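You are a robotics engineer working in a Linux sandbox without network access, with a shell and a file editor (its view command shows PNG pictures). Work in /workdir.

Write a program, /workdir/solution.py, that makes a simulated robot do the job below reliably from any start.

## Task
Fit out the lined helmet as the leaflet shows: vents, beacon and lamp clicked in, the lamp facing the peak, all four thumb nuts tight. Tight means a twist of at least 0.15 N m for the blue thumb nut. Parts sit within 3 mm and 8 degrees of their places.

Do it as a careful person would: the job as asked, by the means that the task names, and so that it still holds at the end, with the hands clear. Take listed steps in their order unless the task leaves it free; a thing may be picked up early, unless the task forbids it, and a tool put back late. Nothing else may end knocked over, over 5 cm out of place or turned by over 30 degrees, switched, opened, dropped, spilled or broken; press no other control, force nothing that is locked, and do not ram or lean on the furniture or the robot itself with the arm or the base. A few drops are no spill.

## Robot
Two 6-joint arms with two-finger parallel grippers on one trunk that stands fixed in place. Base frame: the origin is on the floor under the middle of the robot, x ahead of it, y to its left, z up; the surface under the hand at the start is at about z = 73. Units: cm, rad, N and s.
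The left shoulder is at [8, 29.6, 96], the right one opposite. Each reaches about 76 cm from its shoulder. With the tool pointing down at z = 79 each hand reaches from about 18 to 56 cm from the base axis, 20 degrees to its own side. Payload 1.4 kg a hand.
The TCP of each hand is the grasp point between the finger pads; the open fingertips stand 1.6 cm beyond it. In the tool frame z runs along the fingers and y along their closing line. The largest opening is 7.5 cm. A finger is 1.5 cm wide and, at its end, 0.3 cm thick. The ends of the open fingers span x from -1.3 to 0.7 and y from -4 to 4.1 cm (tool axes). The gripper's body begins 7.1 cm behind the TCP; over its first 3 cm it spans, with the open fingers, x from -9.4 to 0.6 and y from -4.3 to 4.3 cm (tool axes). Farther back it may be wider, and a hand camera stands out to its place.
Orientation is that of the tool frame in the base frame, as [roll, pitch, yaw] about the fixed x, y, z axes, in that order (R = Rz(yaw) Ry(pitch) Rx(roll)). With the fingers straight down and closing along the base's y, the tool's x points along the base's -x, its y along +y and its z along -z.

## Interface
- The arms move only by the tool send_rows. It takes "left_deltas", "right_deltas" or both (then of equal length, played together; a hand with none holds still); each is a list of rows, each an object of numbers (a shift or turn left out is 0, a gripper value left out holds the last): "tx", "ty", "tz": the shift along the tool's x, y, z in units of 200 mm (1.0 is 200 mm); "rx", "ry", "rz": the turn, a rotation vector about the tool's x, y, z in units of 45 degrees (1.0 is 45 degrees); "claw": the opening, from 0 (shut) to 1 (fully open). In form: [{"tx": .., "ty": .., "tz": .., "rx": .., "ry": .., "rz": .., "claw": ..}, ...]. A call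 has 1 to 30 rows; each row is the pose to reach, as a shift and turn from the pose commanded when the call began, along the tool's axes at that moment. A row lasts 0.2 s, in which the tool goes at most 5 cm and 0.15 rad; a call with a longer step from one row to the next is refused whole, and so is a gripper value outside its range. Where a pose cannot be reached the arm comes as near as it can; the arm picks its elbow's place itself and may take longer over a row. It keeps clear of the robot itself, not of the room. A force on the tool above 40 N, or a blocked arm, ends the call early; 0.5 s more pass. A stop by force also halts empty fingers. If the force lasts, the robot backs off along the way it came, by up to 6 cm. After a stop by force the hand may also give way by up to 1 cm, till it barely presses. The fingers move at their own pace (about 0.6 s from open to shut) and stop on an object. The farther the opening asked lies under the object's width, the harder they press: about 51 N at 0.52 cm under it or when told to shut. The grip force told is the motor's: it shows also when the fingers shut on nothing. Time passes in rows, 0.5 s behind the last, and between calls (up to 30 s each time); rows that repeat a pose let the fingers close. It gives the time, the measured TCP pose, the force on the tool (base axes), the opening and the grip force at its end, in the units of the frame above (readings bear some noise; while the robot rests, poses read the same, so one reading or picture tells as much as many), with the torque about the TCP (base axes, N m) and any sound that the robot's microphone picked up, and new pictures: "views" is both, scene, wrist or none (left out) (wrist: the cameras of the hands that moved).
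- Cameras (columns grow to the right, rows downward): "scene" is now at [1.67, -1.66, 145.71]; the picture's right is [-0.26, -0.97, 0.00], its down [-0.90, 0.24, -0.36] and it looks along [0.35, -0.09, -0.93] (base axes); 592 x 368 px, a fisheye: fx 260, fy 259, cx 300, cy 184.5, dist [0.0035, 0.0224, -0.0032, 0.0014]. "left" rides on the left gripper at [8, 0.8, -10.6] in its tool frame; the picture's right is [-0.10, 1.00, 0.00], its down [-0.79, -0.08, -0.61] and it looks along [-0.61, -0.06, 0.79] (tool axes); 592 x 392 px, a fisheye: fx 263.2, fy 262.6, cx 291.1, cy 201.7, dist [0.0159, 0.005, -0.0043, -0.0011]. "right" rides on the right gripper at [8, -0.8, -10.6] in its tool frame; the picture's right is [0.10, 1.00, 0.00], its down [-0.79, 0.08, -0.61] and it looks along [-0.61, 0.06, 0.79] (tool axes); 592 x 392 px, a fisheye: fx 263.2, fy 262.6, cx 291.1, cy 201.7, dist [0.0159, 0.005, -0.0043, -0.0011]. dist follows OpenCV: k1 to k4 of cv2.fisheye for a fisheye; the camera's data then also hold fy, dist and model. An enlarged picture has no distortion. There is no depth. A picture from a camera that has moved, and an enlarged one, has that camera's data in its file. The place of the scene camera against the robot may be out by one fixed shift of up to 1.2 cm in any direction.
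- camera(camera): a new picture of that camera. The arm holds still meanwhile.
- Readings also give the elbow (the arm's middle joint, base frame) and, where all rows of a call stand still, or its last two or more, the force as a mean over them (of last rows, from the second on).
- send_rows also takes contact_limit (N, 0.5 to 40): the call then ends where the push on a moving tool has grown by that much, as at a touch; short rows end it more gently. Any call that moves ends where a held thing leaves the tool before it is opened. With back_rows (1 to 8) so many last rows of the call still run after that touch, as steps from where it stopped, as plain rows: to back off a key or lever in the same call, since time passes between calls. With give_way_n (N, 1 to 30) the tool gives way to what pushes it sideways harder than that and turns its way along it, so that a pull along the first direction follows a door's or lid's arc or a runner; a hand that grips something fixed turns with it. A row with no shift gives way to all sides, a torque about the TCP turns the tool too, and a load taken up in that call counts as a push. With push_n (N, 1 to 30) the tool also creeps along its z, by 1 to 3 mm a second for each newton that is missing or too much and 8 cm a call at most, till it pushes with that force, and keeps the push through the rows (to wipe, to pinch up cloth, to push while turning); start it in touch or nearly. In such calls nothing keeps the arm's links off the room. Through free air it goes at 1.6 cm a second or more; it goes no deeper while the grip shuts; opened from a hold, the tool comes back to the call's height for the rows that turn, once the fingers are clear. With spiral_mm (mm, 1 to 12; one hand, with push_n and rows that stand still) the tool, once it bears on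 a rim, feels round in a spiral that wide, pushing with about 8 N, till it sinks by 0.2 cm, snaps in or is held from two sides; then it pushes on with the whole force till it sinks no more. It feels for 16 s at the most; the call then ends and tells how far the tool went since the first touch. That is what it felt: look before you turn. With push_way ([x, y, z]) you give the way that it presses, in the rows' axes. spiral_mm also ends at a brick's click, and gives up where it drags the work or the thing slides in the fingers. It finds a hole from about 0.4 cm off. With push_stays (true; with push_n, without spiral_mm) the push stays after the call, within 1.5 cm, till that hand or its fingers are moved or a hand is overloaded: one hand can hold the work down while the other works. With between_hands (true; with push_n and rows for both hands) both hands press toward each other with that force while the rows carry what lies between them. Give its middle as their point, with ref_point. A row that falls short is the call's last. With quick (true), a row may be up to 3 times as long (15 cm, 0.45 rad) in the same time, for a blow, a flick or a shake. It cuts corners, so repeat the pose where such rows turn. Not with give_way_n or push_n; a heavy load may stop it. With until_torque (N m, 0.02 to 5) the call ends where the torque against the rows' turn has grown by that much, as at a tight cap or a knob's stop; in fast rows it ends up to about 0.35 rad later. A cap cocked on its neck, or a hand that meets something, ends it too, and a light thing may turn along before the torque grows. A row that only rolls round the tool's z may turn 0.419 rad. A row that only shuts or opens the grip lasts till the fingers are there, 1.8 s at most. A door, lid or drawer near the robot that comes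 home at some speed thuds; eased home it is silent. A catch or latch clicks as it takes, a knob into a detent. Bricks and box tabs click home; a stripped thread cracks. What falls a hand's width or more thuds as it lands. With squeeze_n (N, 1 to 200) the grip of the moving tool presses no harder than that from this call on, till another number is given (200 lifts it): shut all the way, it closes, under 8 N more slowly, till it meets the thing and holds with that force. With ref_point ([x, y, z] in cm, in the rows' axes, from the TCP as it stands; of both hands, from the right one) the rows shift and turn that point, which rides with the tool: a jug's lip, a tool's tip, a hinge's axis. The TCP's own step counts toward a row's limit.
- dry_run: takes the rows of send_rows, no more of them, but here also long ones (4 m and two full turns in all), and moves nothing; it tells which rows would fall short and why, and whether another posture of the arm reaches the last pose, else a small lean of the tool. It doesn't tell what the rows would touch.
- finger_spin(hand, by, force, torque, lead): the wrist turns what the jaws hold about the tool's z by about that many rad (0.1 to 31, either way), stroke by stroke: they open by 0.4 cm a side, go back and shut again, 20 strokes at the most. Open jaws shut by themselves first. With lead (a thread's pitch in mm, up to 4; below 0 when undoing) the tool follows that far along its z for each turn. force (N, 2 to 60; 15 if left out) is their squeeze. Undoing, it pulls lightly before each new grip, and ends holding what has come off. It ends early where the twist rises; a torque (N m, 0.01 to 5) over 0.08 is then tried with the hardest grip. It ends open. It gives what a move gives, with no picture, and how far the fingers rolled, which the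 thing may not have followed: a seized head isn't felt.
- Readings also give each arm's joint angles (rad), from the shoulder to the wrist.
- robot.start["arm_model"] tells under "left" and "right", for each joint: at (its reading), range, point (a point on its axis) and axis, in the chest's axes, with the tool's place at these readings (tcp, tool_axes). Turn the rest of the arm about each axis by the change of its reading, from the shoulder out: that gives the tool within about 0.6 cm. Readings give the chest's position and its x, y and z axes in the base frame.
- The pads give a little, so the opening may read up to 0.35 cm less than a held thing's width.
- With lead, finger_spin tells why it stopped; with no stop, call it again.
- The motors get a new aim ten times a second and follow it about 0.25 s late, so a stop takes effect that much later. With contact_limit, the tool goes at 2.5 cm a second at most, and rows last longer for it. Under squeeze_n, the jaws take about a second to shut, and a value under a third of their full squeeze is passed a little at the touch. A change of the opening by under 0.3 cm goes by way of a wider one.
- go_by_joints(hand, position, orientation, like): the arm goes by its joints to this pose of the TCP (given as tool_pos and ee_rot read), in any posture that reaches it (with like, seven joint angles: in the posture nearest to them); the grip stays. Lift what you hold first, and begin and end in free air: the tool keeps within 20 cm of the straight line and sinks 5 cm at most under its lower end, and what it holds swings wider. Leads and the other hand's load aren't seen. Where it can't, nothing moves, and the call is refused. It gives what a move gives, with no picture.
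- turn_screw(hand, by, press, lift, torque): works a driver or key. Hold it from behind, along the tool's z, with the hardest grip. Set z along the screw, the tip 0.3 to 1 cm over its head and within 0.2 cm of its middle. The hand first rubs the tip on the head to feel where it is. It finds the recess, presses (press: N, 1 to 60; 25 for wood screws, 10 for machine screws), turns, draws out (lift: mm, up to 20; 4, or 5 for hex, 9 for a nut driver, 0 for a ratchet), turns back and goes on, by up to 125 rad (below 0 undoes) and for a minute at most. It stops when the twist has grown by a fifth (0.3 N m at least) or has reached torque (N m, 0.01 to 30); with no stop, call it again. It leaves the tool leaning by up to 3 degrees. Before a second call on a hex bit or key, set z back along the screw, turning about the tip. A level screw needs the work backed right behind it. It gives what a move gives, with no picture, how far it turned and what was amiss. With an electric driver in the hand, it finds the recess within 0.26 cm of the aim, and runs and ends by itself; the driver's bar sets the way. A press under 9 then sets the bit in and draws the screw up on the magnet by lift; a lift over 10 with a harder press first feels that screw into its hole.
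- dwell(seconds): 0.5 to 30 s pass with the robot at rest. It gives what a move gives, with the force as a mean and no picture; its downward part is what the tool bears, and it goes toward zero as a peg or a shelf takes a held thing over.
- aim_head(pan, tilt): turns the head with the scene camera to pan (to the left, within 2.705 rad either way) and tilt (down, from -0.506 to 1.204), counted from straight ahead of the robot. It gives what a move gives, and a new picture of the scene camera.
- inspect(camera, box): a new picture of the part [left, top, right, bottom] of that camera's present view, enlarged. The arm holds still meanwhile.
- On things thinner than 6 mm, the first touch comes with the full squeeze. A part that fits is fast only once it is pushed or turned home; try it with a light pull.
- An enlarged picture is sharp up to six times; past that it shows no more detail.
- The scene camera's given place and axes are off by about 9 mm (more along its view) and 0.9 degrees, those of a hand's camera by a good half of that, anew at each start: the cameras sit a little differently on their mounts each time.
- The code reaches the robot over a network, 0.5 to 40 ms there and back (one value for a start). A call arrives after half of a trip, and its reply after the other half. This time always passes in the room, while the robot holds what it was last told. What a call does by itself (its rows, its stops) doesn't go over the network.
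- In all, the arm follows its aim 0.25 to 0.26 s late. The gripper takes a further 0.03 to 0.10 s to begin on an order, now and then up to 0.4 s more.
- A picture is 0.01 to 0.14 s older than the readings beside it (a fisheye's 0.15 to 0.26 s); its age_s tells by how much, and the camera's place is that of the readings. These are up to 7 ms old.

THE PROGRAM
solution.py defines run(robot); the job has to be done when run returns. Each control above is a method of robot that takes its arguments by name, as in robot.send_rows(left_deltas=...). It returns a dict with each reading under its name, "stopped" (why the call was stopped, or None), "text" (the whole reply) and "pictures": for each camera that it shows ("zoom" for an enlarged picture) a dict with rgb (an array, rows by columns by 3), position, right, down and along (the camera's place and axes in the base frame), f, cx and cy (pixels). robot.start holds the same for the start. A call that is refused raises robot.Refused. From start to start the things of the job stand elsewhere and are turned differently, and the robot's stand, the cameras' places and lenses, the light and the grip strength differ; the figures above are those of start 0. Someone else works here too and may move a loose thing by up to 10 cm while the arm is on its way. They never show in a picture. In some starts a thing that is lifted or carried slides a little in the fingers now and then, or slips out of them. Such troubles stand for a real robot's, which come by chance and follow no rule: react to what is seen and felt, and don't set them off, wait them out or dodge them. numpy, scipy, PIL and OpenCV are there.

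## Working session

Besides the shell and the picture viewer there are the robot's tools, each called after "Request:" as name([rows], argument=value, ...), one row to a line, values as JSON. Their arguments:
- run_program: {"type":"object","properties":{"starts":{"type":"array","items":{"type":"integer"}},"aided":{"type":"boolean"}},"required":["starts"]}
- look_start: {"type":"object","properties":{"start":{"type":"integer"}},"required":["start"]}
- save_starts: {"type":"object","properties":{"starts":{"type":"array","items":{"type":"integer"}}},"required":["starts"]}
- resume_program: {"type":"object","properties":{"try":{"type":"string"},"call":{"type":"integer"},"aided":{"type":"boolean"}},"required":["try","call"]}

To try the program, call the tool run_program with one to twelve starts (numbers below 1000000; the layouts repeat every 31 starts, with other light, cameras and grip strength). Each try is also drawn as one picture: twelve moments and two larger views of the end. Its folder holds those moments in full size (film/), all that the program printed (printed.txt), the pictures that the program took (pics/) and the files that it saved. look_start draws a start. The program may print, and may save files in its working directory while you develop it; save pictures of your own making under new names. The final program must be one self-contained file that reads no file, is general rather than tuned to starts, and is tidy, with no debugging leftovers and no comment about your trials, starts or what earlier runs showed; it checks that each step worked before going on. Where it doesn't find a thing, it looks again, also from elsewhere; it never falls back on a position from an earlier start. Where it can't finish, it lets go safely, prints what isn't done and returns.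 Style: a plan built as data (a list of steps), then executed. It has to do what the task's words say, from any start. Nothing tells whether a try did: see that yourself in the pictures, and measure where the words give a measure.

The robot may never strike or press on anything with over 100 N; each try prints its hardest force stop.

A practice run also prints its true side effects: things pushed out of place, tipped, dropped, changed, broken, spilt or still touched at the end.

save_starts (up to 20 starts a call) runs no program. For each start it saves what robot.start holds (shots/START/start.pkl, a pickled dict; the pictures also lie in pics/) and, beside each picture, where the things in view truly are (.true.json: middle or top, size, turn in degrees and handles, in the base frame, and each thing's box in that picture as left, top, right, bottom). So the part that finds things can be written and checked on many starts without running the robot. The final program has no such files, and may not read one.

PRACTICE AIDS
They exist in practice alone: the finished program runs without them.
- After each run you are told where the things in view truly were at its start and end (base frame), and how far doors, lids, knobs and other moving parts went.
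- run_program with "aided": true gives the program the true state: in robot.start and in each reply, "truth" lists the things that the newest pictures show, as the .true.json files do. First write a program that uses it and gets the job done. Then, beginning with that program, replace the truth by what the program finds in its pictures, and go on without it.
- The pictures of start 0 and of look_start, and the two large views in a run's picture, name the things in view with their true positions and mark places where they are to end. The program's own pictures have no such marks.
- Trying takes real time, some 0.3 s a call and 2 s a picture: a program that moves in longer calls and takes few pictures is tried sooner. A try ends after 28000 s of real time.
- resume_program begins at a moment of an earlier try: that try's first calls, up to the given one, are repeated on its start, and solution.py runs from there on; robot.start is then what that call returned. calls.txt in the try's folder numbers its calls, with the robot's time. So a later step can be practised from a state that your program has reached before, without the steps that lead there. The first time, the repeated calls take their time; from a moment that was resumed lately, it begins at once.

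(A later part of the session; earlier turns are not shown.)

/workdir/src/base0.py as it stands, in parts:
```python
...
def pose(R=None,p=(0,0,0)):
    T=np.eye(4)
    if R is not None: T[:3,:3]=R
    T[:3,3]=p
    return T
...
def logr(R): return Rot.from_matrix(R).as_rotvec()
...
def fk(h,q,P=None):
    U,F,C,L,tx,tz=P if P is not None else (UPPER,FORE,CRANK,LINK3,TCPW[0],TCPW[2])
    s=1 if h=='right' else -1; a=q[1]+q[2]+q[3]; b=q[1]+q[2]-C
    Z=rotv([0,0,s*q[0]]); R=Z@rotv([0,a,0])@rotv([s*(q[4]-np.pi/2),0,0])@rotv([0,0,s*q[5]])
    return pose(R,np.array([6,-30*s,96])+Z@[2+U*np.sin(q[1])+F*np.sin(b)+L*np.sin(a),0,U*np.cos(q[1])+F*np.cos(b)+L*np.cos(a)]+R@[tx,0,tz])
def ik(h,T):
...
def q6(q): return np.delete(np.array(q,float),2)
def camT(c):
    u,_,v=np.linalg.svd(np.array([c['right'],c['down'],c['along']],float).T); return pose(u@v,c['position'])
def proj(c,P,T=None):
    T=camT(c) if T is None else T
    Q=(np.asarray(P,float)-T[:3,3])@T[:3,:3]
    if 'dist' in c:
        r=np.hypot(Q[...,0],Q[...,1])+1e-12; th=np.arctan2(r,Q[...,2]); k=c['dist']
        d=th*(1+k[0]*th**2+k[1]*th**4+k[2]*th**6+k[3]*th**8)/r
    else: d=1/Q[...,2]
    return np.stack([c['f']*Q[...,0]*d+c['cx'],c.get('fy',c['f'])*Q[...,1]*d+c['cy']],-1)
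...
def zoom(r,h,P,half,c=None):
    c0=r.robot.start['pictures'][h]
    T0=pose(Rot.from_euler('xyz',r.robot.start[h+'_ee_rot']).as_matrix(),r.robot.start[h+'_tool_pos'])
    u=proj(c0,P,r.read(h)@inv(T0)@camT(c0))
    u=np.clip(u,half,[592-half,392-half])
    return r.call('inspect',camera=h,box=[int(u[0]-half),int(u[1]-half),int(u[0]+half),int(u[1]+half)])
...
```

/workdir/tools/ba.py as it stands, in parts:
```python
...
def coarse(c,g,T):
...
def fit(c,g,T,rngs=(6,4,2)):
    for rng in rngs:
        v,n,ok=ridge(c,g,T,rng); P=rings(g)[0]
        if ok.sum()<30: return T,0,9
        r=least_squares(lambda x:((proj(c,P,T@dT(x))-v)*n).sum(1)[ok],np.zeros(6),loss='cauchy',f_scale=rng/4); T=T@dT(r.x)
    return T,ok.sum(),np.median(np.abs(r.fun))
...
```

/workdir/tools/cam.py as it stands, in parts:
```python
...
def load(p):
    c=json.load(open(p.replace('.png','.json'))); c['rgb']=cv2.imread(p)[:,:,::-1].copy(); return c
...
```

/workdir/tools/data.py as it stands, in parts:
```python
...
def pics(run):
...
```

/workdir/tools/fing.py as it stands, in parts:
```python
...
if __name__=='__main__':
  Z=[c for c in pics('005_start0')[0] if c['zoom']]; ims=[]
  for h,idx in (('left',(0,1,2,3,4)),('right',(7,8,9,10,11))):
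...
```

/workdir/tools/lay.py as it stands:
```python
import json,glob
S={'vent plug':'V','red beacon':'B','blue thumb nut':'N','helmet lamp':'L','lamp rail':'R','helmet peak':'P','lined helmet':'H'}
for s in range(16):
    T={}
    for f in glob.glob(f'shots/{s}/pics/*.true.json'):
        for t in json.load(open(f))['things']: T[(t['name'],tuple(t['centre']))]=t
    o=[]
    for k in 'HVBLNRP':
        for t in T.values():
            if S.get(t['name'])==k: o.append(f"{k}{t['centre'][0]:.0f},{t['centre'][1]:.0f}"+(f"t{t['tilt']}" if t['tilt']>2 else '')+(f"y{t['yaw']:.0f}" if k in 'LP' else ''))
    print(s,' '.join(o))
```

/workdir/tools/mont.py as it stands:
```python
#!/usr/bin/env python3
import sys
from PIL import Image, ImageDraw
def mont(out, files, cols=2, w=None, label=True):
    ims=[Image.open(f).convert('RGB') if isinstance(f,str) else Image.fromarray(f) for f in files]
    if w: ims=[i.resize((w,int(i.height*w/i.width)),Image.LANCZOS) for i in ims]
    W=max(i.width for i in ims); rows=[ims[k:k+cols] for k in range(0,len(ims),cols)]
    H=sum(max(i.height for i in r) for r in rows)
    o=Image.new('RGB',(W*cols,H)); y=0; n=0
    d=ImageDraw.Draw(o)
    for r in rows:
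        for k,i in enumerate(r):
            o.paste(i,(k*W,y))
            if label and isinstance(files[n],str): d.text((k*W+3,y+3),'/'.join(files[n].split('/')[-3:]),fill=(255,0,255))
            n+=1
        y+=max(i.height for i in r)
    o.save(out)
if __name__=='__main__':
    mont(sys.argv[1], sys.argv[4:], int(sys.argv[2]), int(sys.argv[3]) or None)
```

View /workdir/tmp/a.png

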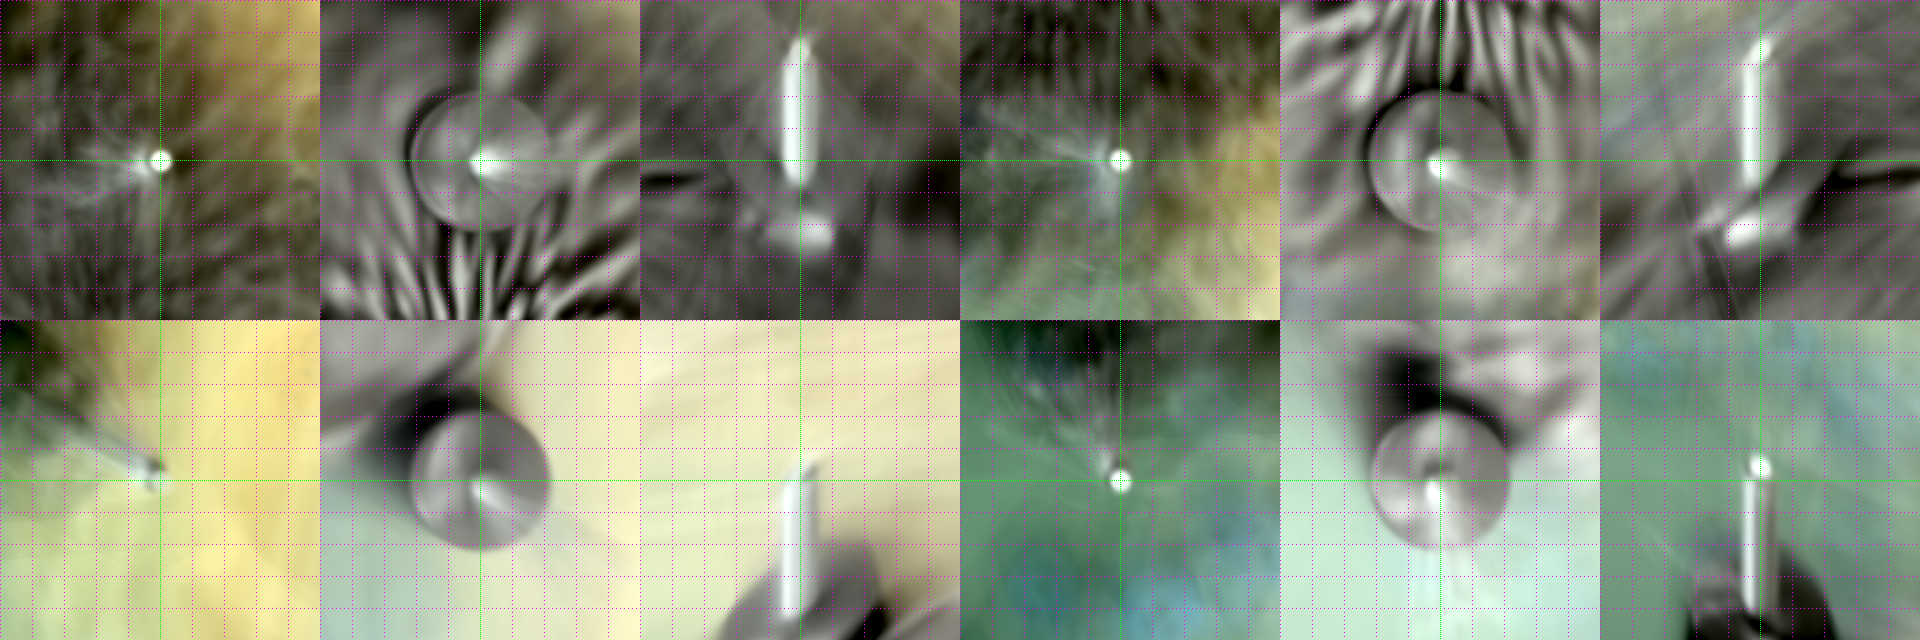

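```bash
cd /workdir
cat > tools/board.py <<'E'
from ba import *
g=np.array([5.2,3,87.2,9.2,87.2,1,.8]); ims=[]
for run in ('007_start8','007_start4'):
    C,L=pics(run); H=np.array([t['centre'] for t in L[0][2]['truth'] if t['name']=='lined helmet'][0]); H[2]=0
    Z=[c for c in C if c['zoom'] and c['cam']=='scene']
    for c in Z: c['cx']-=.5; c['cy']-=.5
    c=[c for c in Z if c['kw'].get('thing',{}).get('name')=='lined helmet'][0]
    T0=pose(None,-H)@camT(c); T,s=coarse(c,g,T0); T,n,e=fit(c,g,T,(6,4,2,2)); print(n,e,(T-T0)[:3,3],np.degrees(logr(T[:3,:3]@T0[:3,:3].T)))
    for z in (74.2,75.8):
        s=12; y,x=np.meshgrid(40-np.arange(80*s+60)/s,15-np.arange(35*s)/s); P=np.stack([x,y,x*0+z],-1); im=np.zeros(x.shape+(3,),'u1')
        for c in Z[-2:]:
            u=proj(c,P,T).astype('f4'); ok=((u>0)&(u<591)).all(-1); im[ok]=cv2.remap(c['rgb'],u[...,0],u[...,1],cv2.INTER_CUBIC)[ok]
        m=((im[...,0].astype(int)-im[...,1])*(1 if z>75 else -1)>(10 if z>75 else -5)).astype('u1'); n,l,st,_=cv2.connectedComponentsWithStats(m)
        for a in st[1:]:
            if 30<a[4]/s/s: print(z,'y',np.round([40-(a[0]-.5)/s,40-(a[0]+a[2]-.5)/s],2),'x',np.round([15-(a[1]-.5)/s,15-(a[1]+a[3]-.5)/s],2))
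        im[::5*s,::3]=im[::3,::5*s]=(255,0,255); ims.append(im)
mont('tmp/a.png',ims,2,900)
E
python3 tools/board.py; cat > tools/stiff.py <<'E'
from data import *
def jac(h,q):
    T=fk(h,q); return np.array([np.r_[(fk(h,q+d)-T)[:3,3]/100,logr(fk(h,q+d)[:3,:3]@T[:3,:3].T)]/1e-5 for d in np.eye(6)*1e-5]).T
for run in ('004_start15','004_start46','007_start8','005_start3'):
  L=pickle.load(open(f'runs/{run}/log.pkl','rb'))
  for h in ('left','right'):
    E=[];Tq=[]
    for n,kw,d,_ in L[1:]:
        if n=='send_rows' and h+'_deltas' in kw:
            if d['stopped'] or 'out of reach' in d['text']: break
            q=q6(d[h+'_joint angles']); qc=ik(h,d['cmd'][h])
            if qc is None: continue
            E.append(qc-q); Tq.append(jac(h,q).T@np.r_[d[h+'_ft_force'],d[h+'_torque']])
    if len(E)<10: continue
    E=np.array(E);Tq=np.array(Tq); print(run,h,len(E),'e mean',(E.mean(0)*1e3).round(1),'sd',(E.std(0)*1e3).round(1),'tau sd',Tq.std(0).round(2),'corr',np.round([np.corrcoef(E[:,j],Tq[:,j])[0,1] for j in range(6)],2))
E
python3 tools/stiff.py
```

```text
200 0.06794282529667603 [ 0.336  0.985 -0.081] [ 0.184 -0.4    0.098]
74.2 y [ 35.71 -44.04] x [ 15.04 -17.46]
75.8 y [ 40.04 -44.96] x [ 15.04 -19.96]
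75.8 y [33.21 21.96] x [ -5.12 -13.54]
200 0.07804417086023131 [0.071 0.041 1.12 ] [-0.151 -0.159 -0.073]
74.2 y [ 35.79 -42.79] x [ 15.04 -19.96]
75.8 y [ 40.04 -13.96] x [ 15.04 -19.96]
75.8 y [ -4.38 -44.96] x [ 15.04 -19.96]
75.8 y [33.12 21.79] x [ 9.21 -2.29]
75.8 y [33.12 21.79] x [ -5.21 -10.54]
004_start15 left 16 e mean [ 1.1 -0.2  0.1  0.2  1.1  1.6] sd [ 6.   9.1 10.5  7.9  7.4  6.3] tau sd [0.38 0.47 1.06 0.71 0.12 0.11] corr [-0.18  0.46 -0.66  0.68  0.1  -0.53]
004_start15 right 16 e mean [ 0.2  4.  -7.1  3.5 -0.5  2.9] sd [ 3.1  7.8 11.5  7.2  5.2  3.6] tau sd [0.46 0.71 1.35 0.99 0.09 0.11] corr [-0.12  0.55 -0.48  0.33  0.33 -0.53]
004_start46 left 16 e mean [ 0.4  0.7 -3.3  2.3 -0.1  1.8] sd [ 4.6  9.2 11.2  7.5  5.2  5. ] tau sd [0.47 0.58 1.21 0.91 0.17 0.1 ] corr [-0.13  0.79 -0.74  0.63  0.18 -0.53]
004_start46 right 16 e mean [-1.7  1.  -1.2  0.1 -1.5  1.4] sd [3.2 7.1 9.2 5.5 5.5 4.8] tau sd [0.25 0.55 1.05 0.72 0.11 0.11] corr [-0.14  0.63 -0.53  0.21 -0.1  -0.45]
007_start8 left 18 e mean [-1.3 -0.1 -2.7  2.2 -0.2  0.6] sd [3.1 7.5 5.9 4.9 5.7 4.5] tau sd [0.26 0.43 0.57 0.3  0.1  0.06] corr [-0.3  -0.32 -0.87  0.67 -0.05 -0.6 ]
007_start8 right 20 e mean [ 0.8  1.1 -1.8 -0.3 -1.6  1.8] sd [2.8 7.7 7.7 7.4 5.3 4.7] tau sd [0.32 0.33 0.64 0.42 0.13 0.06] corr [-0.43 -0.07 -0.4   0.39  0.05 -0.58]
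005_start3 right 16 e mean [ 2.2  4.3 -5.6  2.9  0.1  0.2] sd [1.8 6.  7.2 6.  4.2 5.1] tau sd [0.44 0.65 1.39 0.86 0.12 0.17] corr [-0.06 -0.22 -0.79  0.54  0.26 -0.52]
```

View /workdir/tmp/a.png

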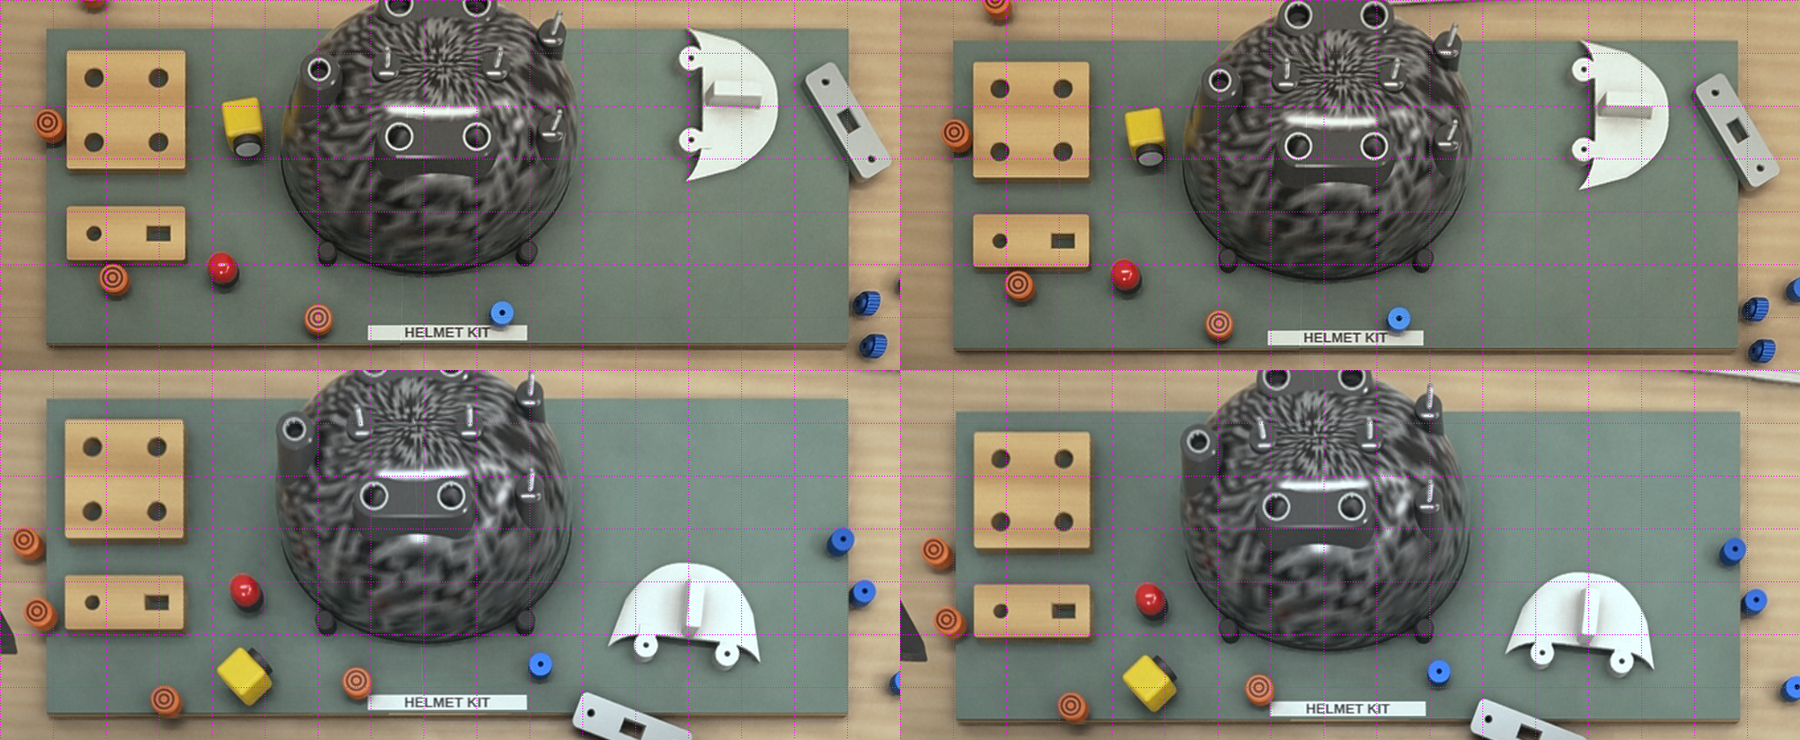

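```bash
cd /workdir
python3 - <<'E'
import sys; sys.path.insert(0,'tools')
from data import *
A=[]
for run in ('005_start0','005_start3','005_start10','007_start8','007_start4'):
    for c in pics(run)[0]:
        if c['zoom'] and c['cam']!='scene' and 'thing' in c['kw']:
            c['cx']-=.5; c['cy']-=.5; c['run']=run; A.append(c)
pickle.dump([{k:v for k,v in c.items() if k!='rgb'} for c in A],open('tmp/parts.pkl','wb'))
import itertools
for k,g in itertools.groupby(enumerate(A),lambda a:(a[1]['run'],a[1]['kw']['thing']['name'],a[1]['kw']['thing']['tilt'])): print(k,[i for i,_ in g])
ims=[]
for i,c in enumerate(A):
    if c['run'].startswith('005'):
        im=c['rgb'].copy(); cv2.putText(im,str(i),(10,50),0,1.6,(255,0,255),3); ims.append(im)
mont('tmp/a.png',ims,8,245)
E
```

```text
('005_start0', 'lamp rail', 9) [0, 1, 2, 3, 4, 5, 6]
('005_start0', 'helmet peak', 0) [7, 8, 9, 10, 11, 12, 13]
('005_start0', 'helmet lamp', 90) [14, 15, 16, 17, 18, 19, 20]
('005_start3', 'vent plug', 180) [21, 22, 23, 24, 25]
('005_start3', 'vent plug', 54) [26, 27, 28, 29, 30]
('005_start3', 'red beacon', 0) [31, 32, 33, 34, 35, 36]
('005_start3', 'blue thumb nut', 90) [37, 38, 39, 40, 41]
('005_start3', 'helmet lamp', 0) [42, 43, 44, 45, 46, 47]
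('005_start10', 'red beacon', 90) [48, 49, 50, 51, 52, 53]
('005_start10', 'helmet lamp', 0) [54, 55, 56, 57, 58, 59]
('007_start8', 'helmet peak', 0) [60, 61, 62, 63, 64]
('007_start8', 'helmet lamp', 0) [65, 66, 67, 68, 69]
('007_start4', 'helmet peak', 0) [70, 71, 72, 73, 74]
('007_start4', 'helmet lamp', 0) [75, 76, 77, 78, 79]
```

View /workdir/tmp/a.png

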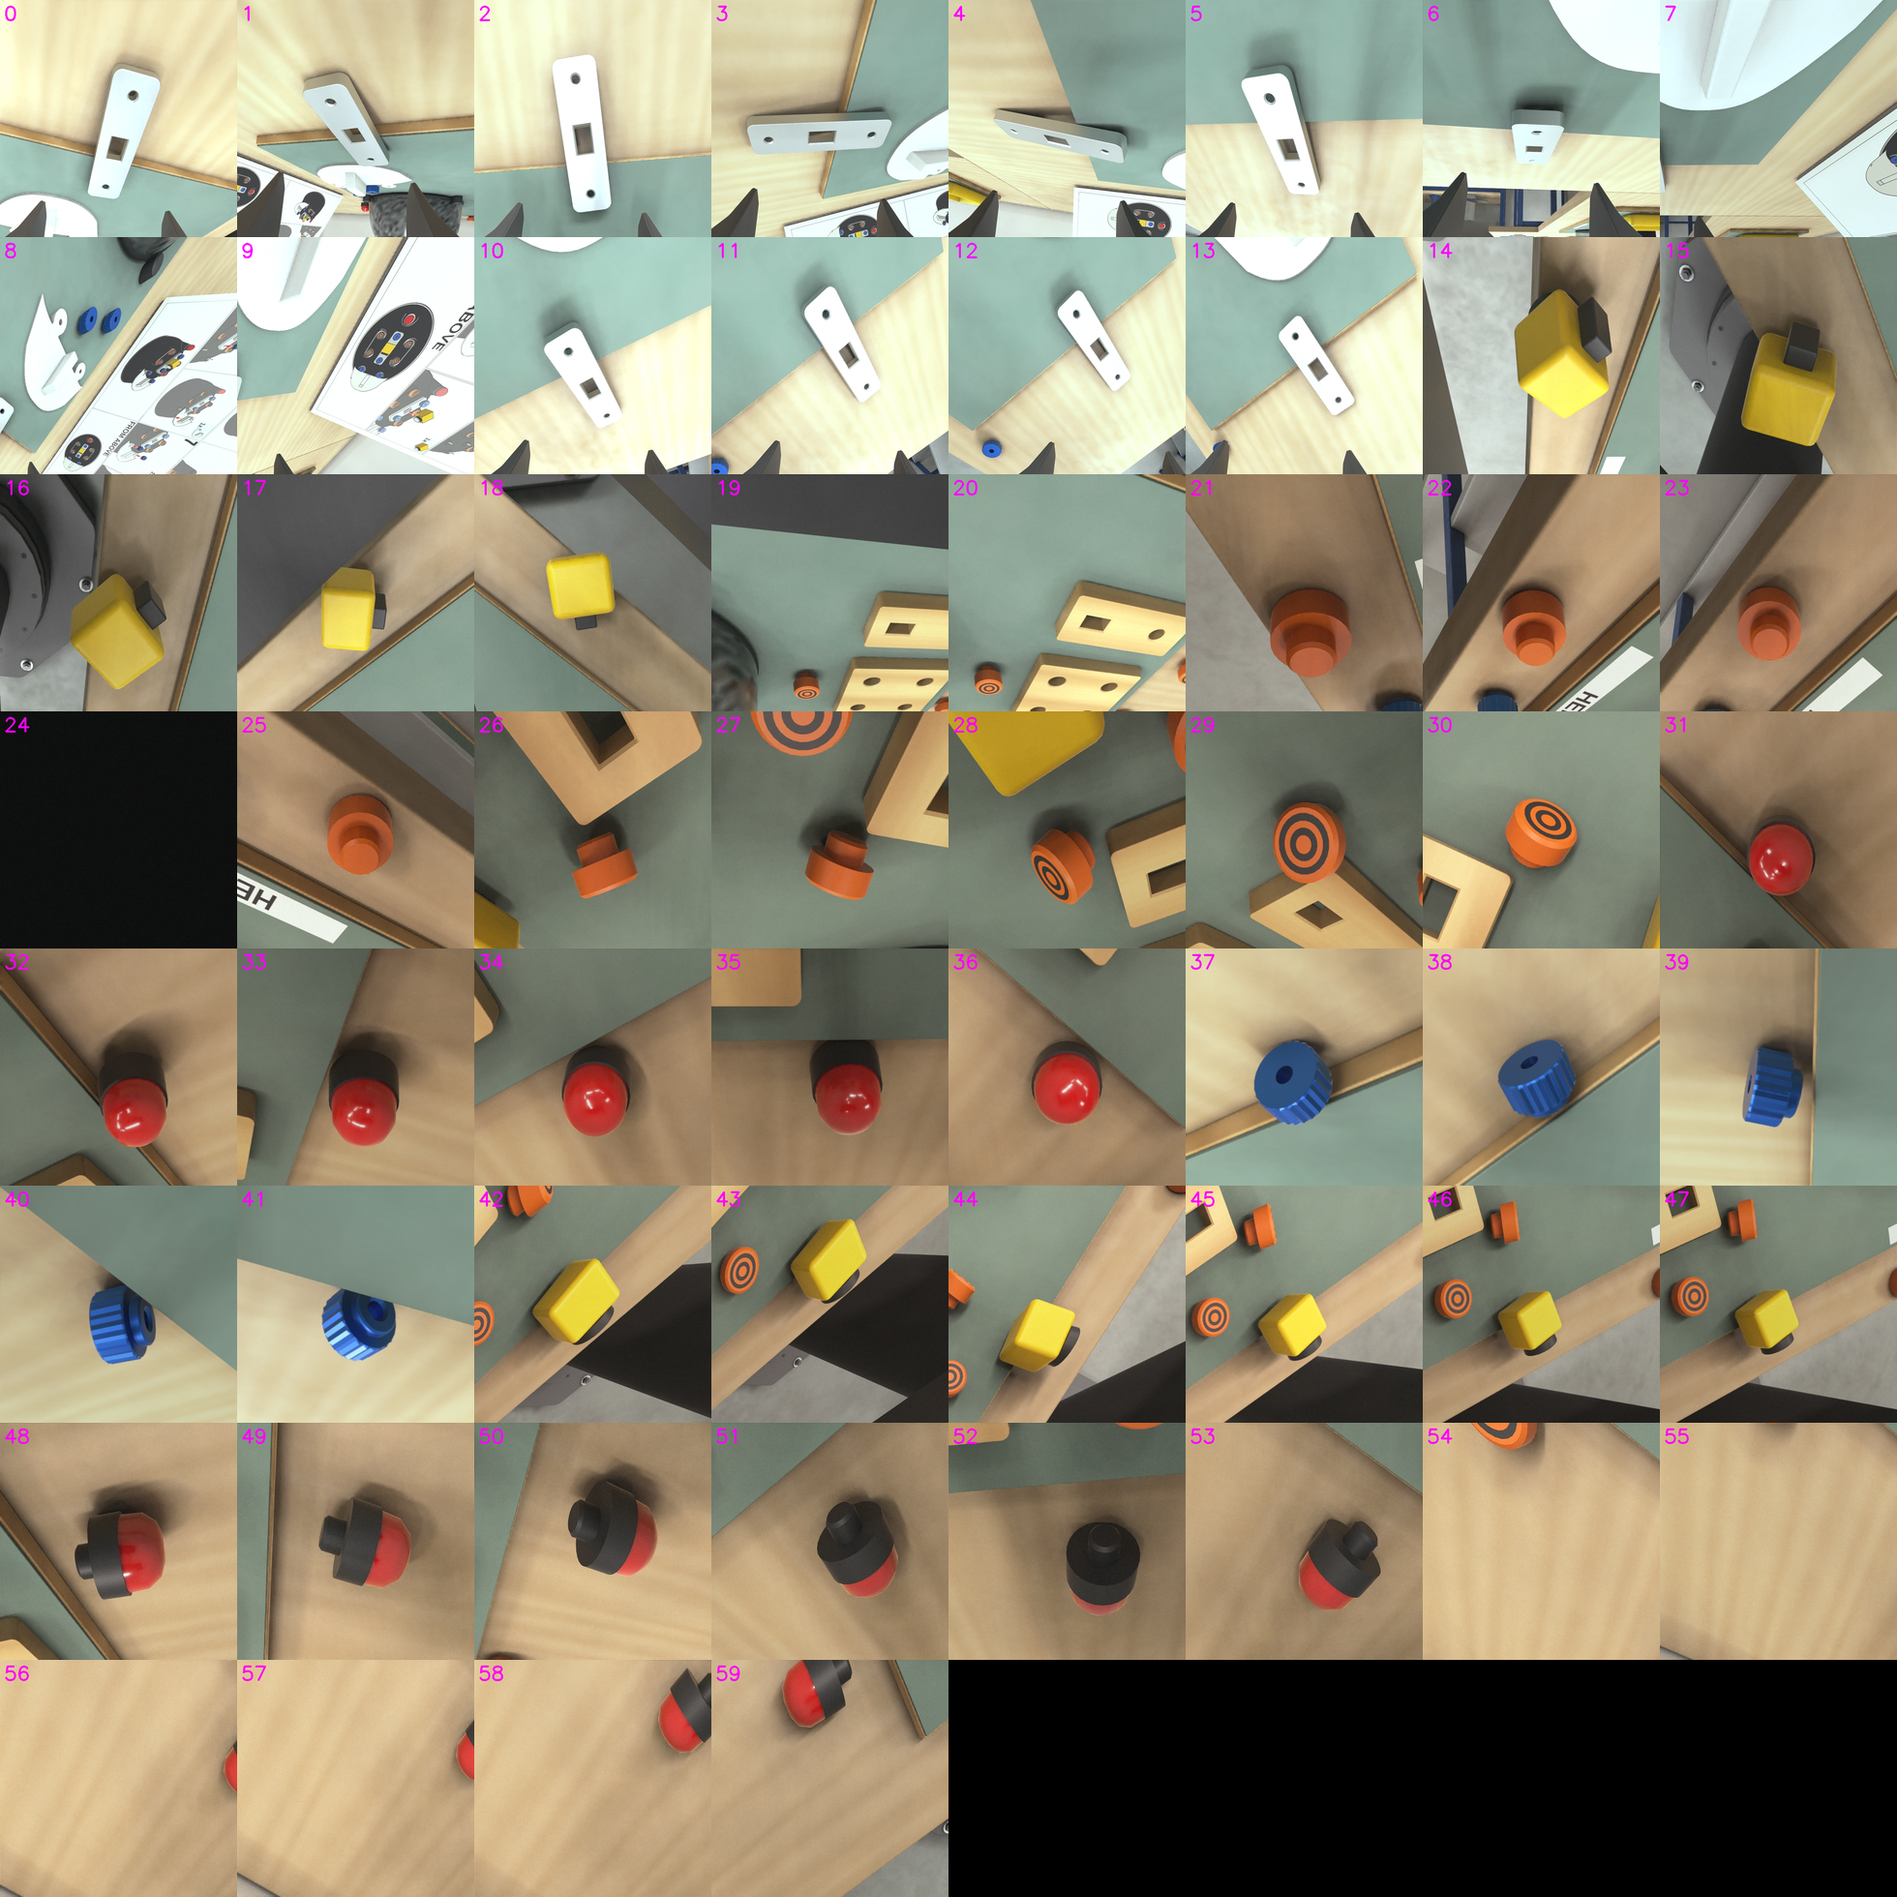

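```bash
cd /workdir && cat > tools/chroma.py <<'E'
import sys,glob,cv2,numpy as np
from mont import mont
def plot(fs):
    im=np.full((600,760,3),255,'u1'); rs=np.random.default_rng(0)
    for f in fs:
        x=cv2.imread(f)[:,:,::-1]
        if 'zoom' in f: x=cv2.GaussianBlur(x,(0,0),1)[::4,::4]
        x=x.reshape(-1,3); x=x[x.max(1)>50]; l=np.log(x+10.); a=l[:,0]-l[:,1]; b=l[:,1]-l[:,2]
        im[np.clip(380-b*200,0,599).astype(int),np.clip(300+a*200,0,759).astype(int)]=x
    im[380%50::50,::3]=0; im[::3,::50]=0; im[380]=0; im[:,300]=0; return im
mont('tmp/a.png',[plot(sorted(glob.glob('runs/00[57]*/pics/*zoom.png'))),plot(glob.glob('shots/*/pics/*.png'))],2)
E
python3 tools/chroma.py
```

```text
(no output)
```

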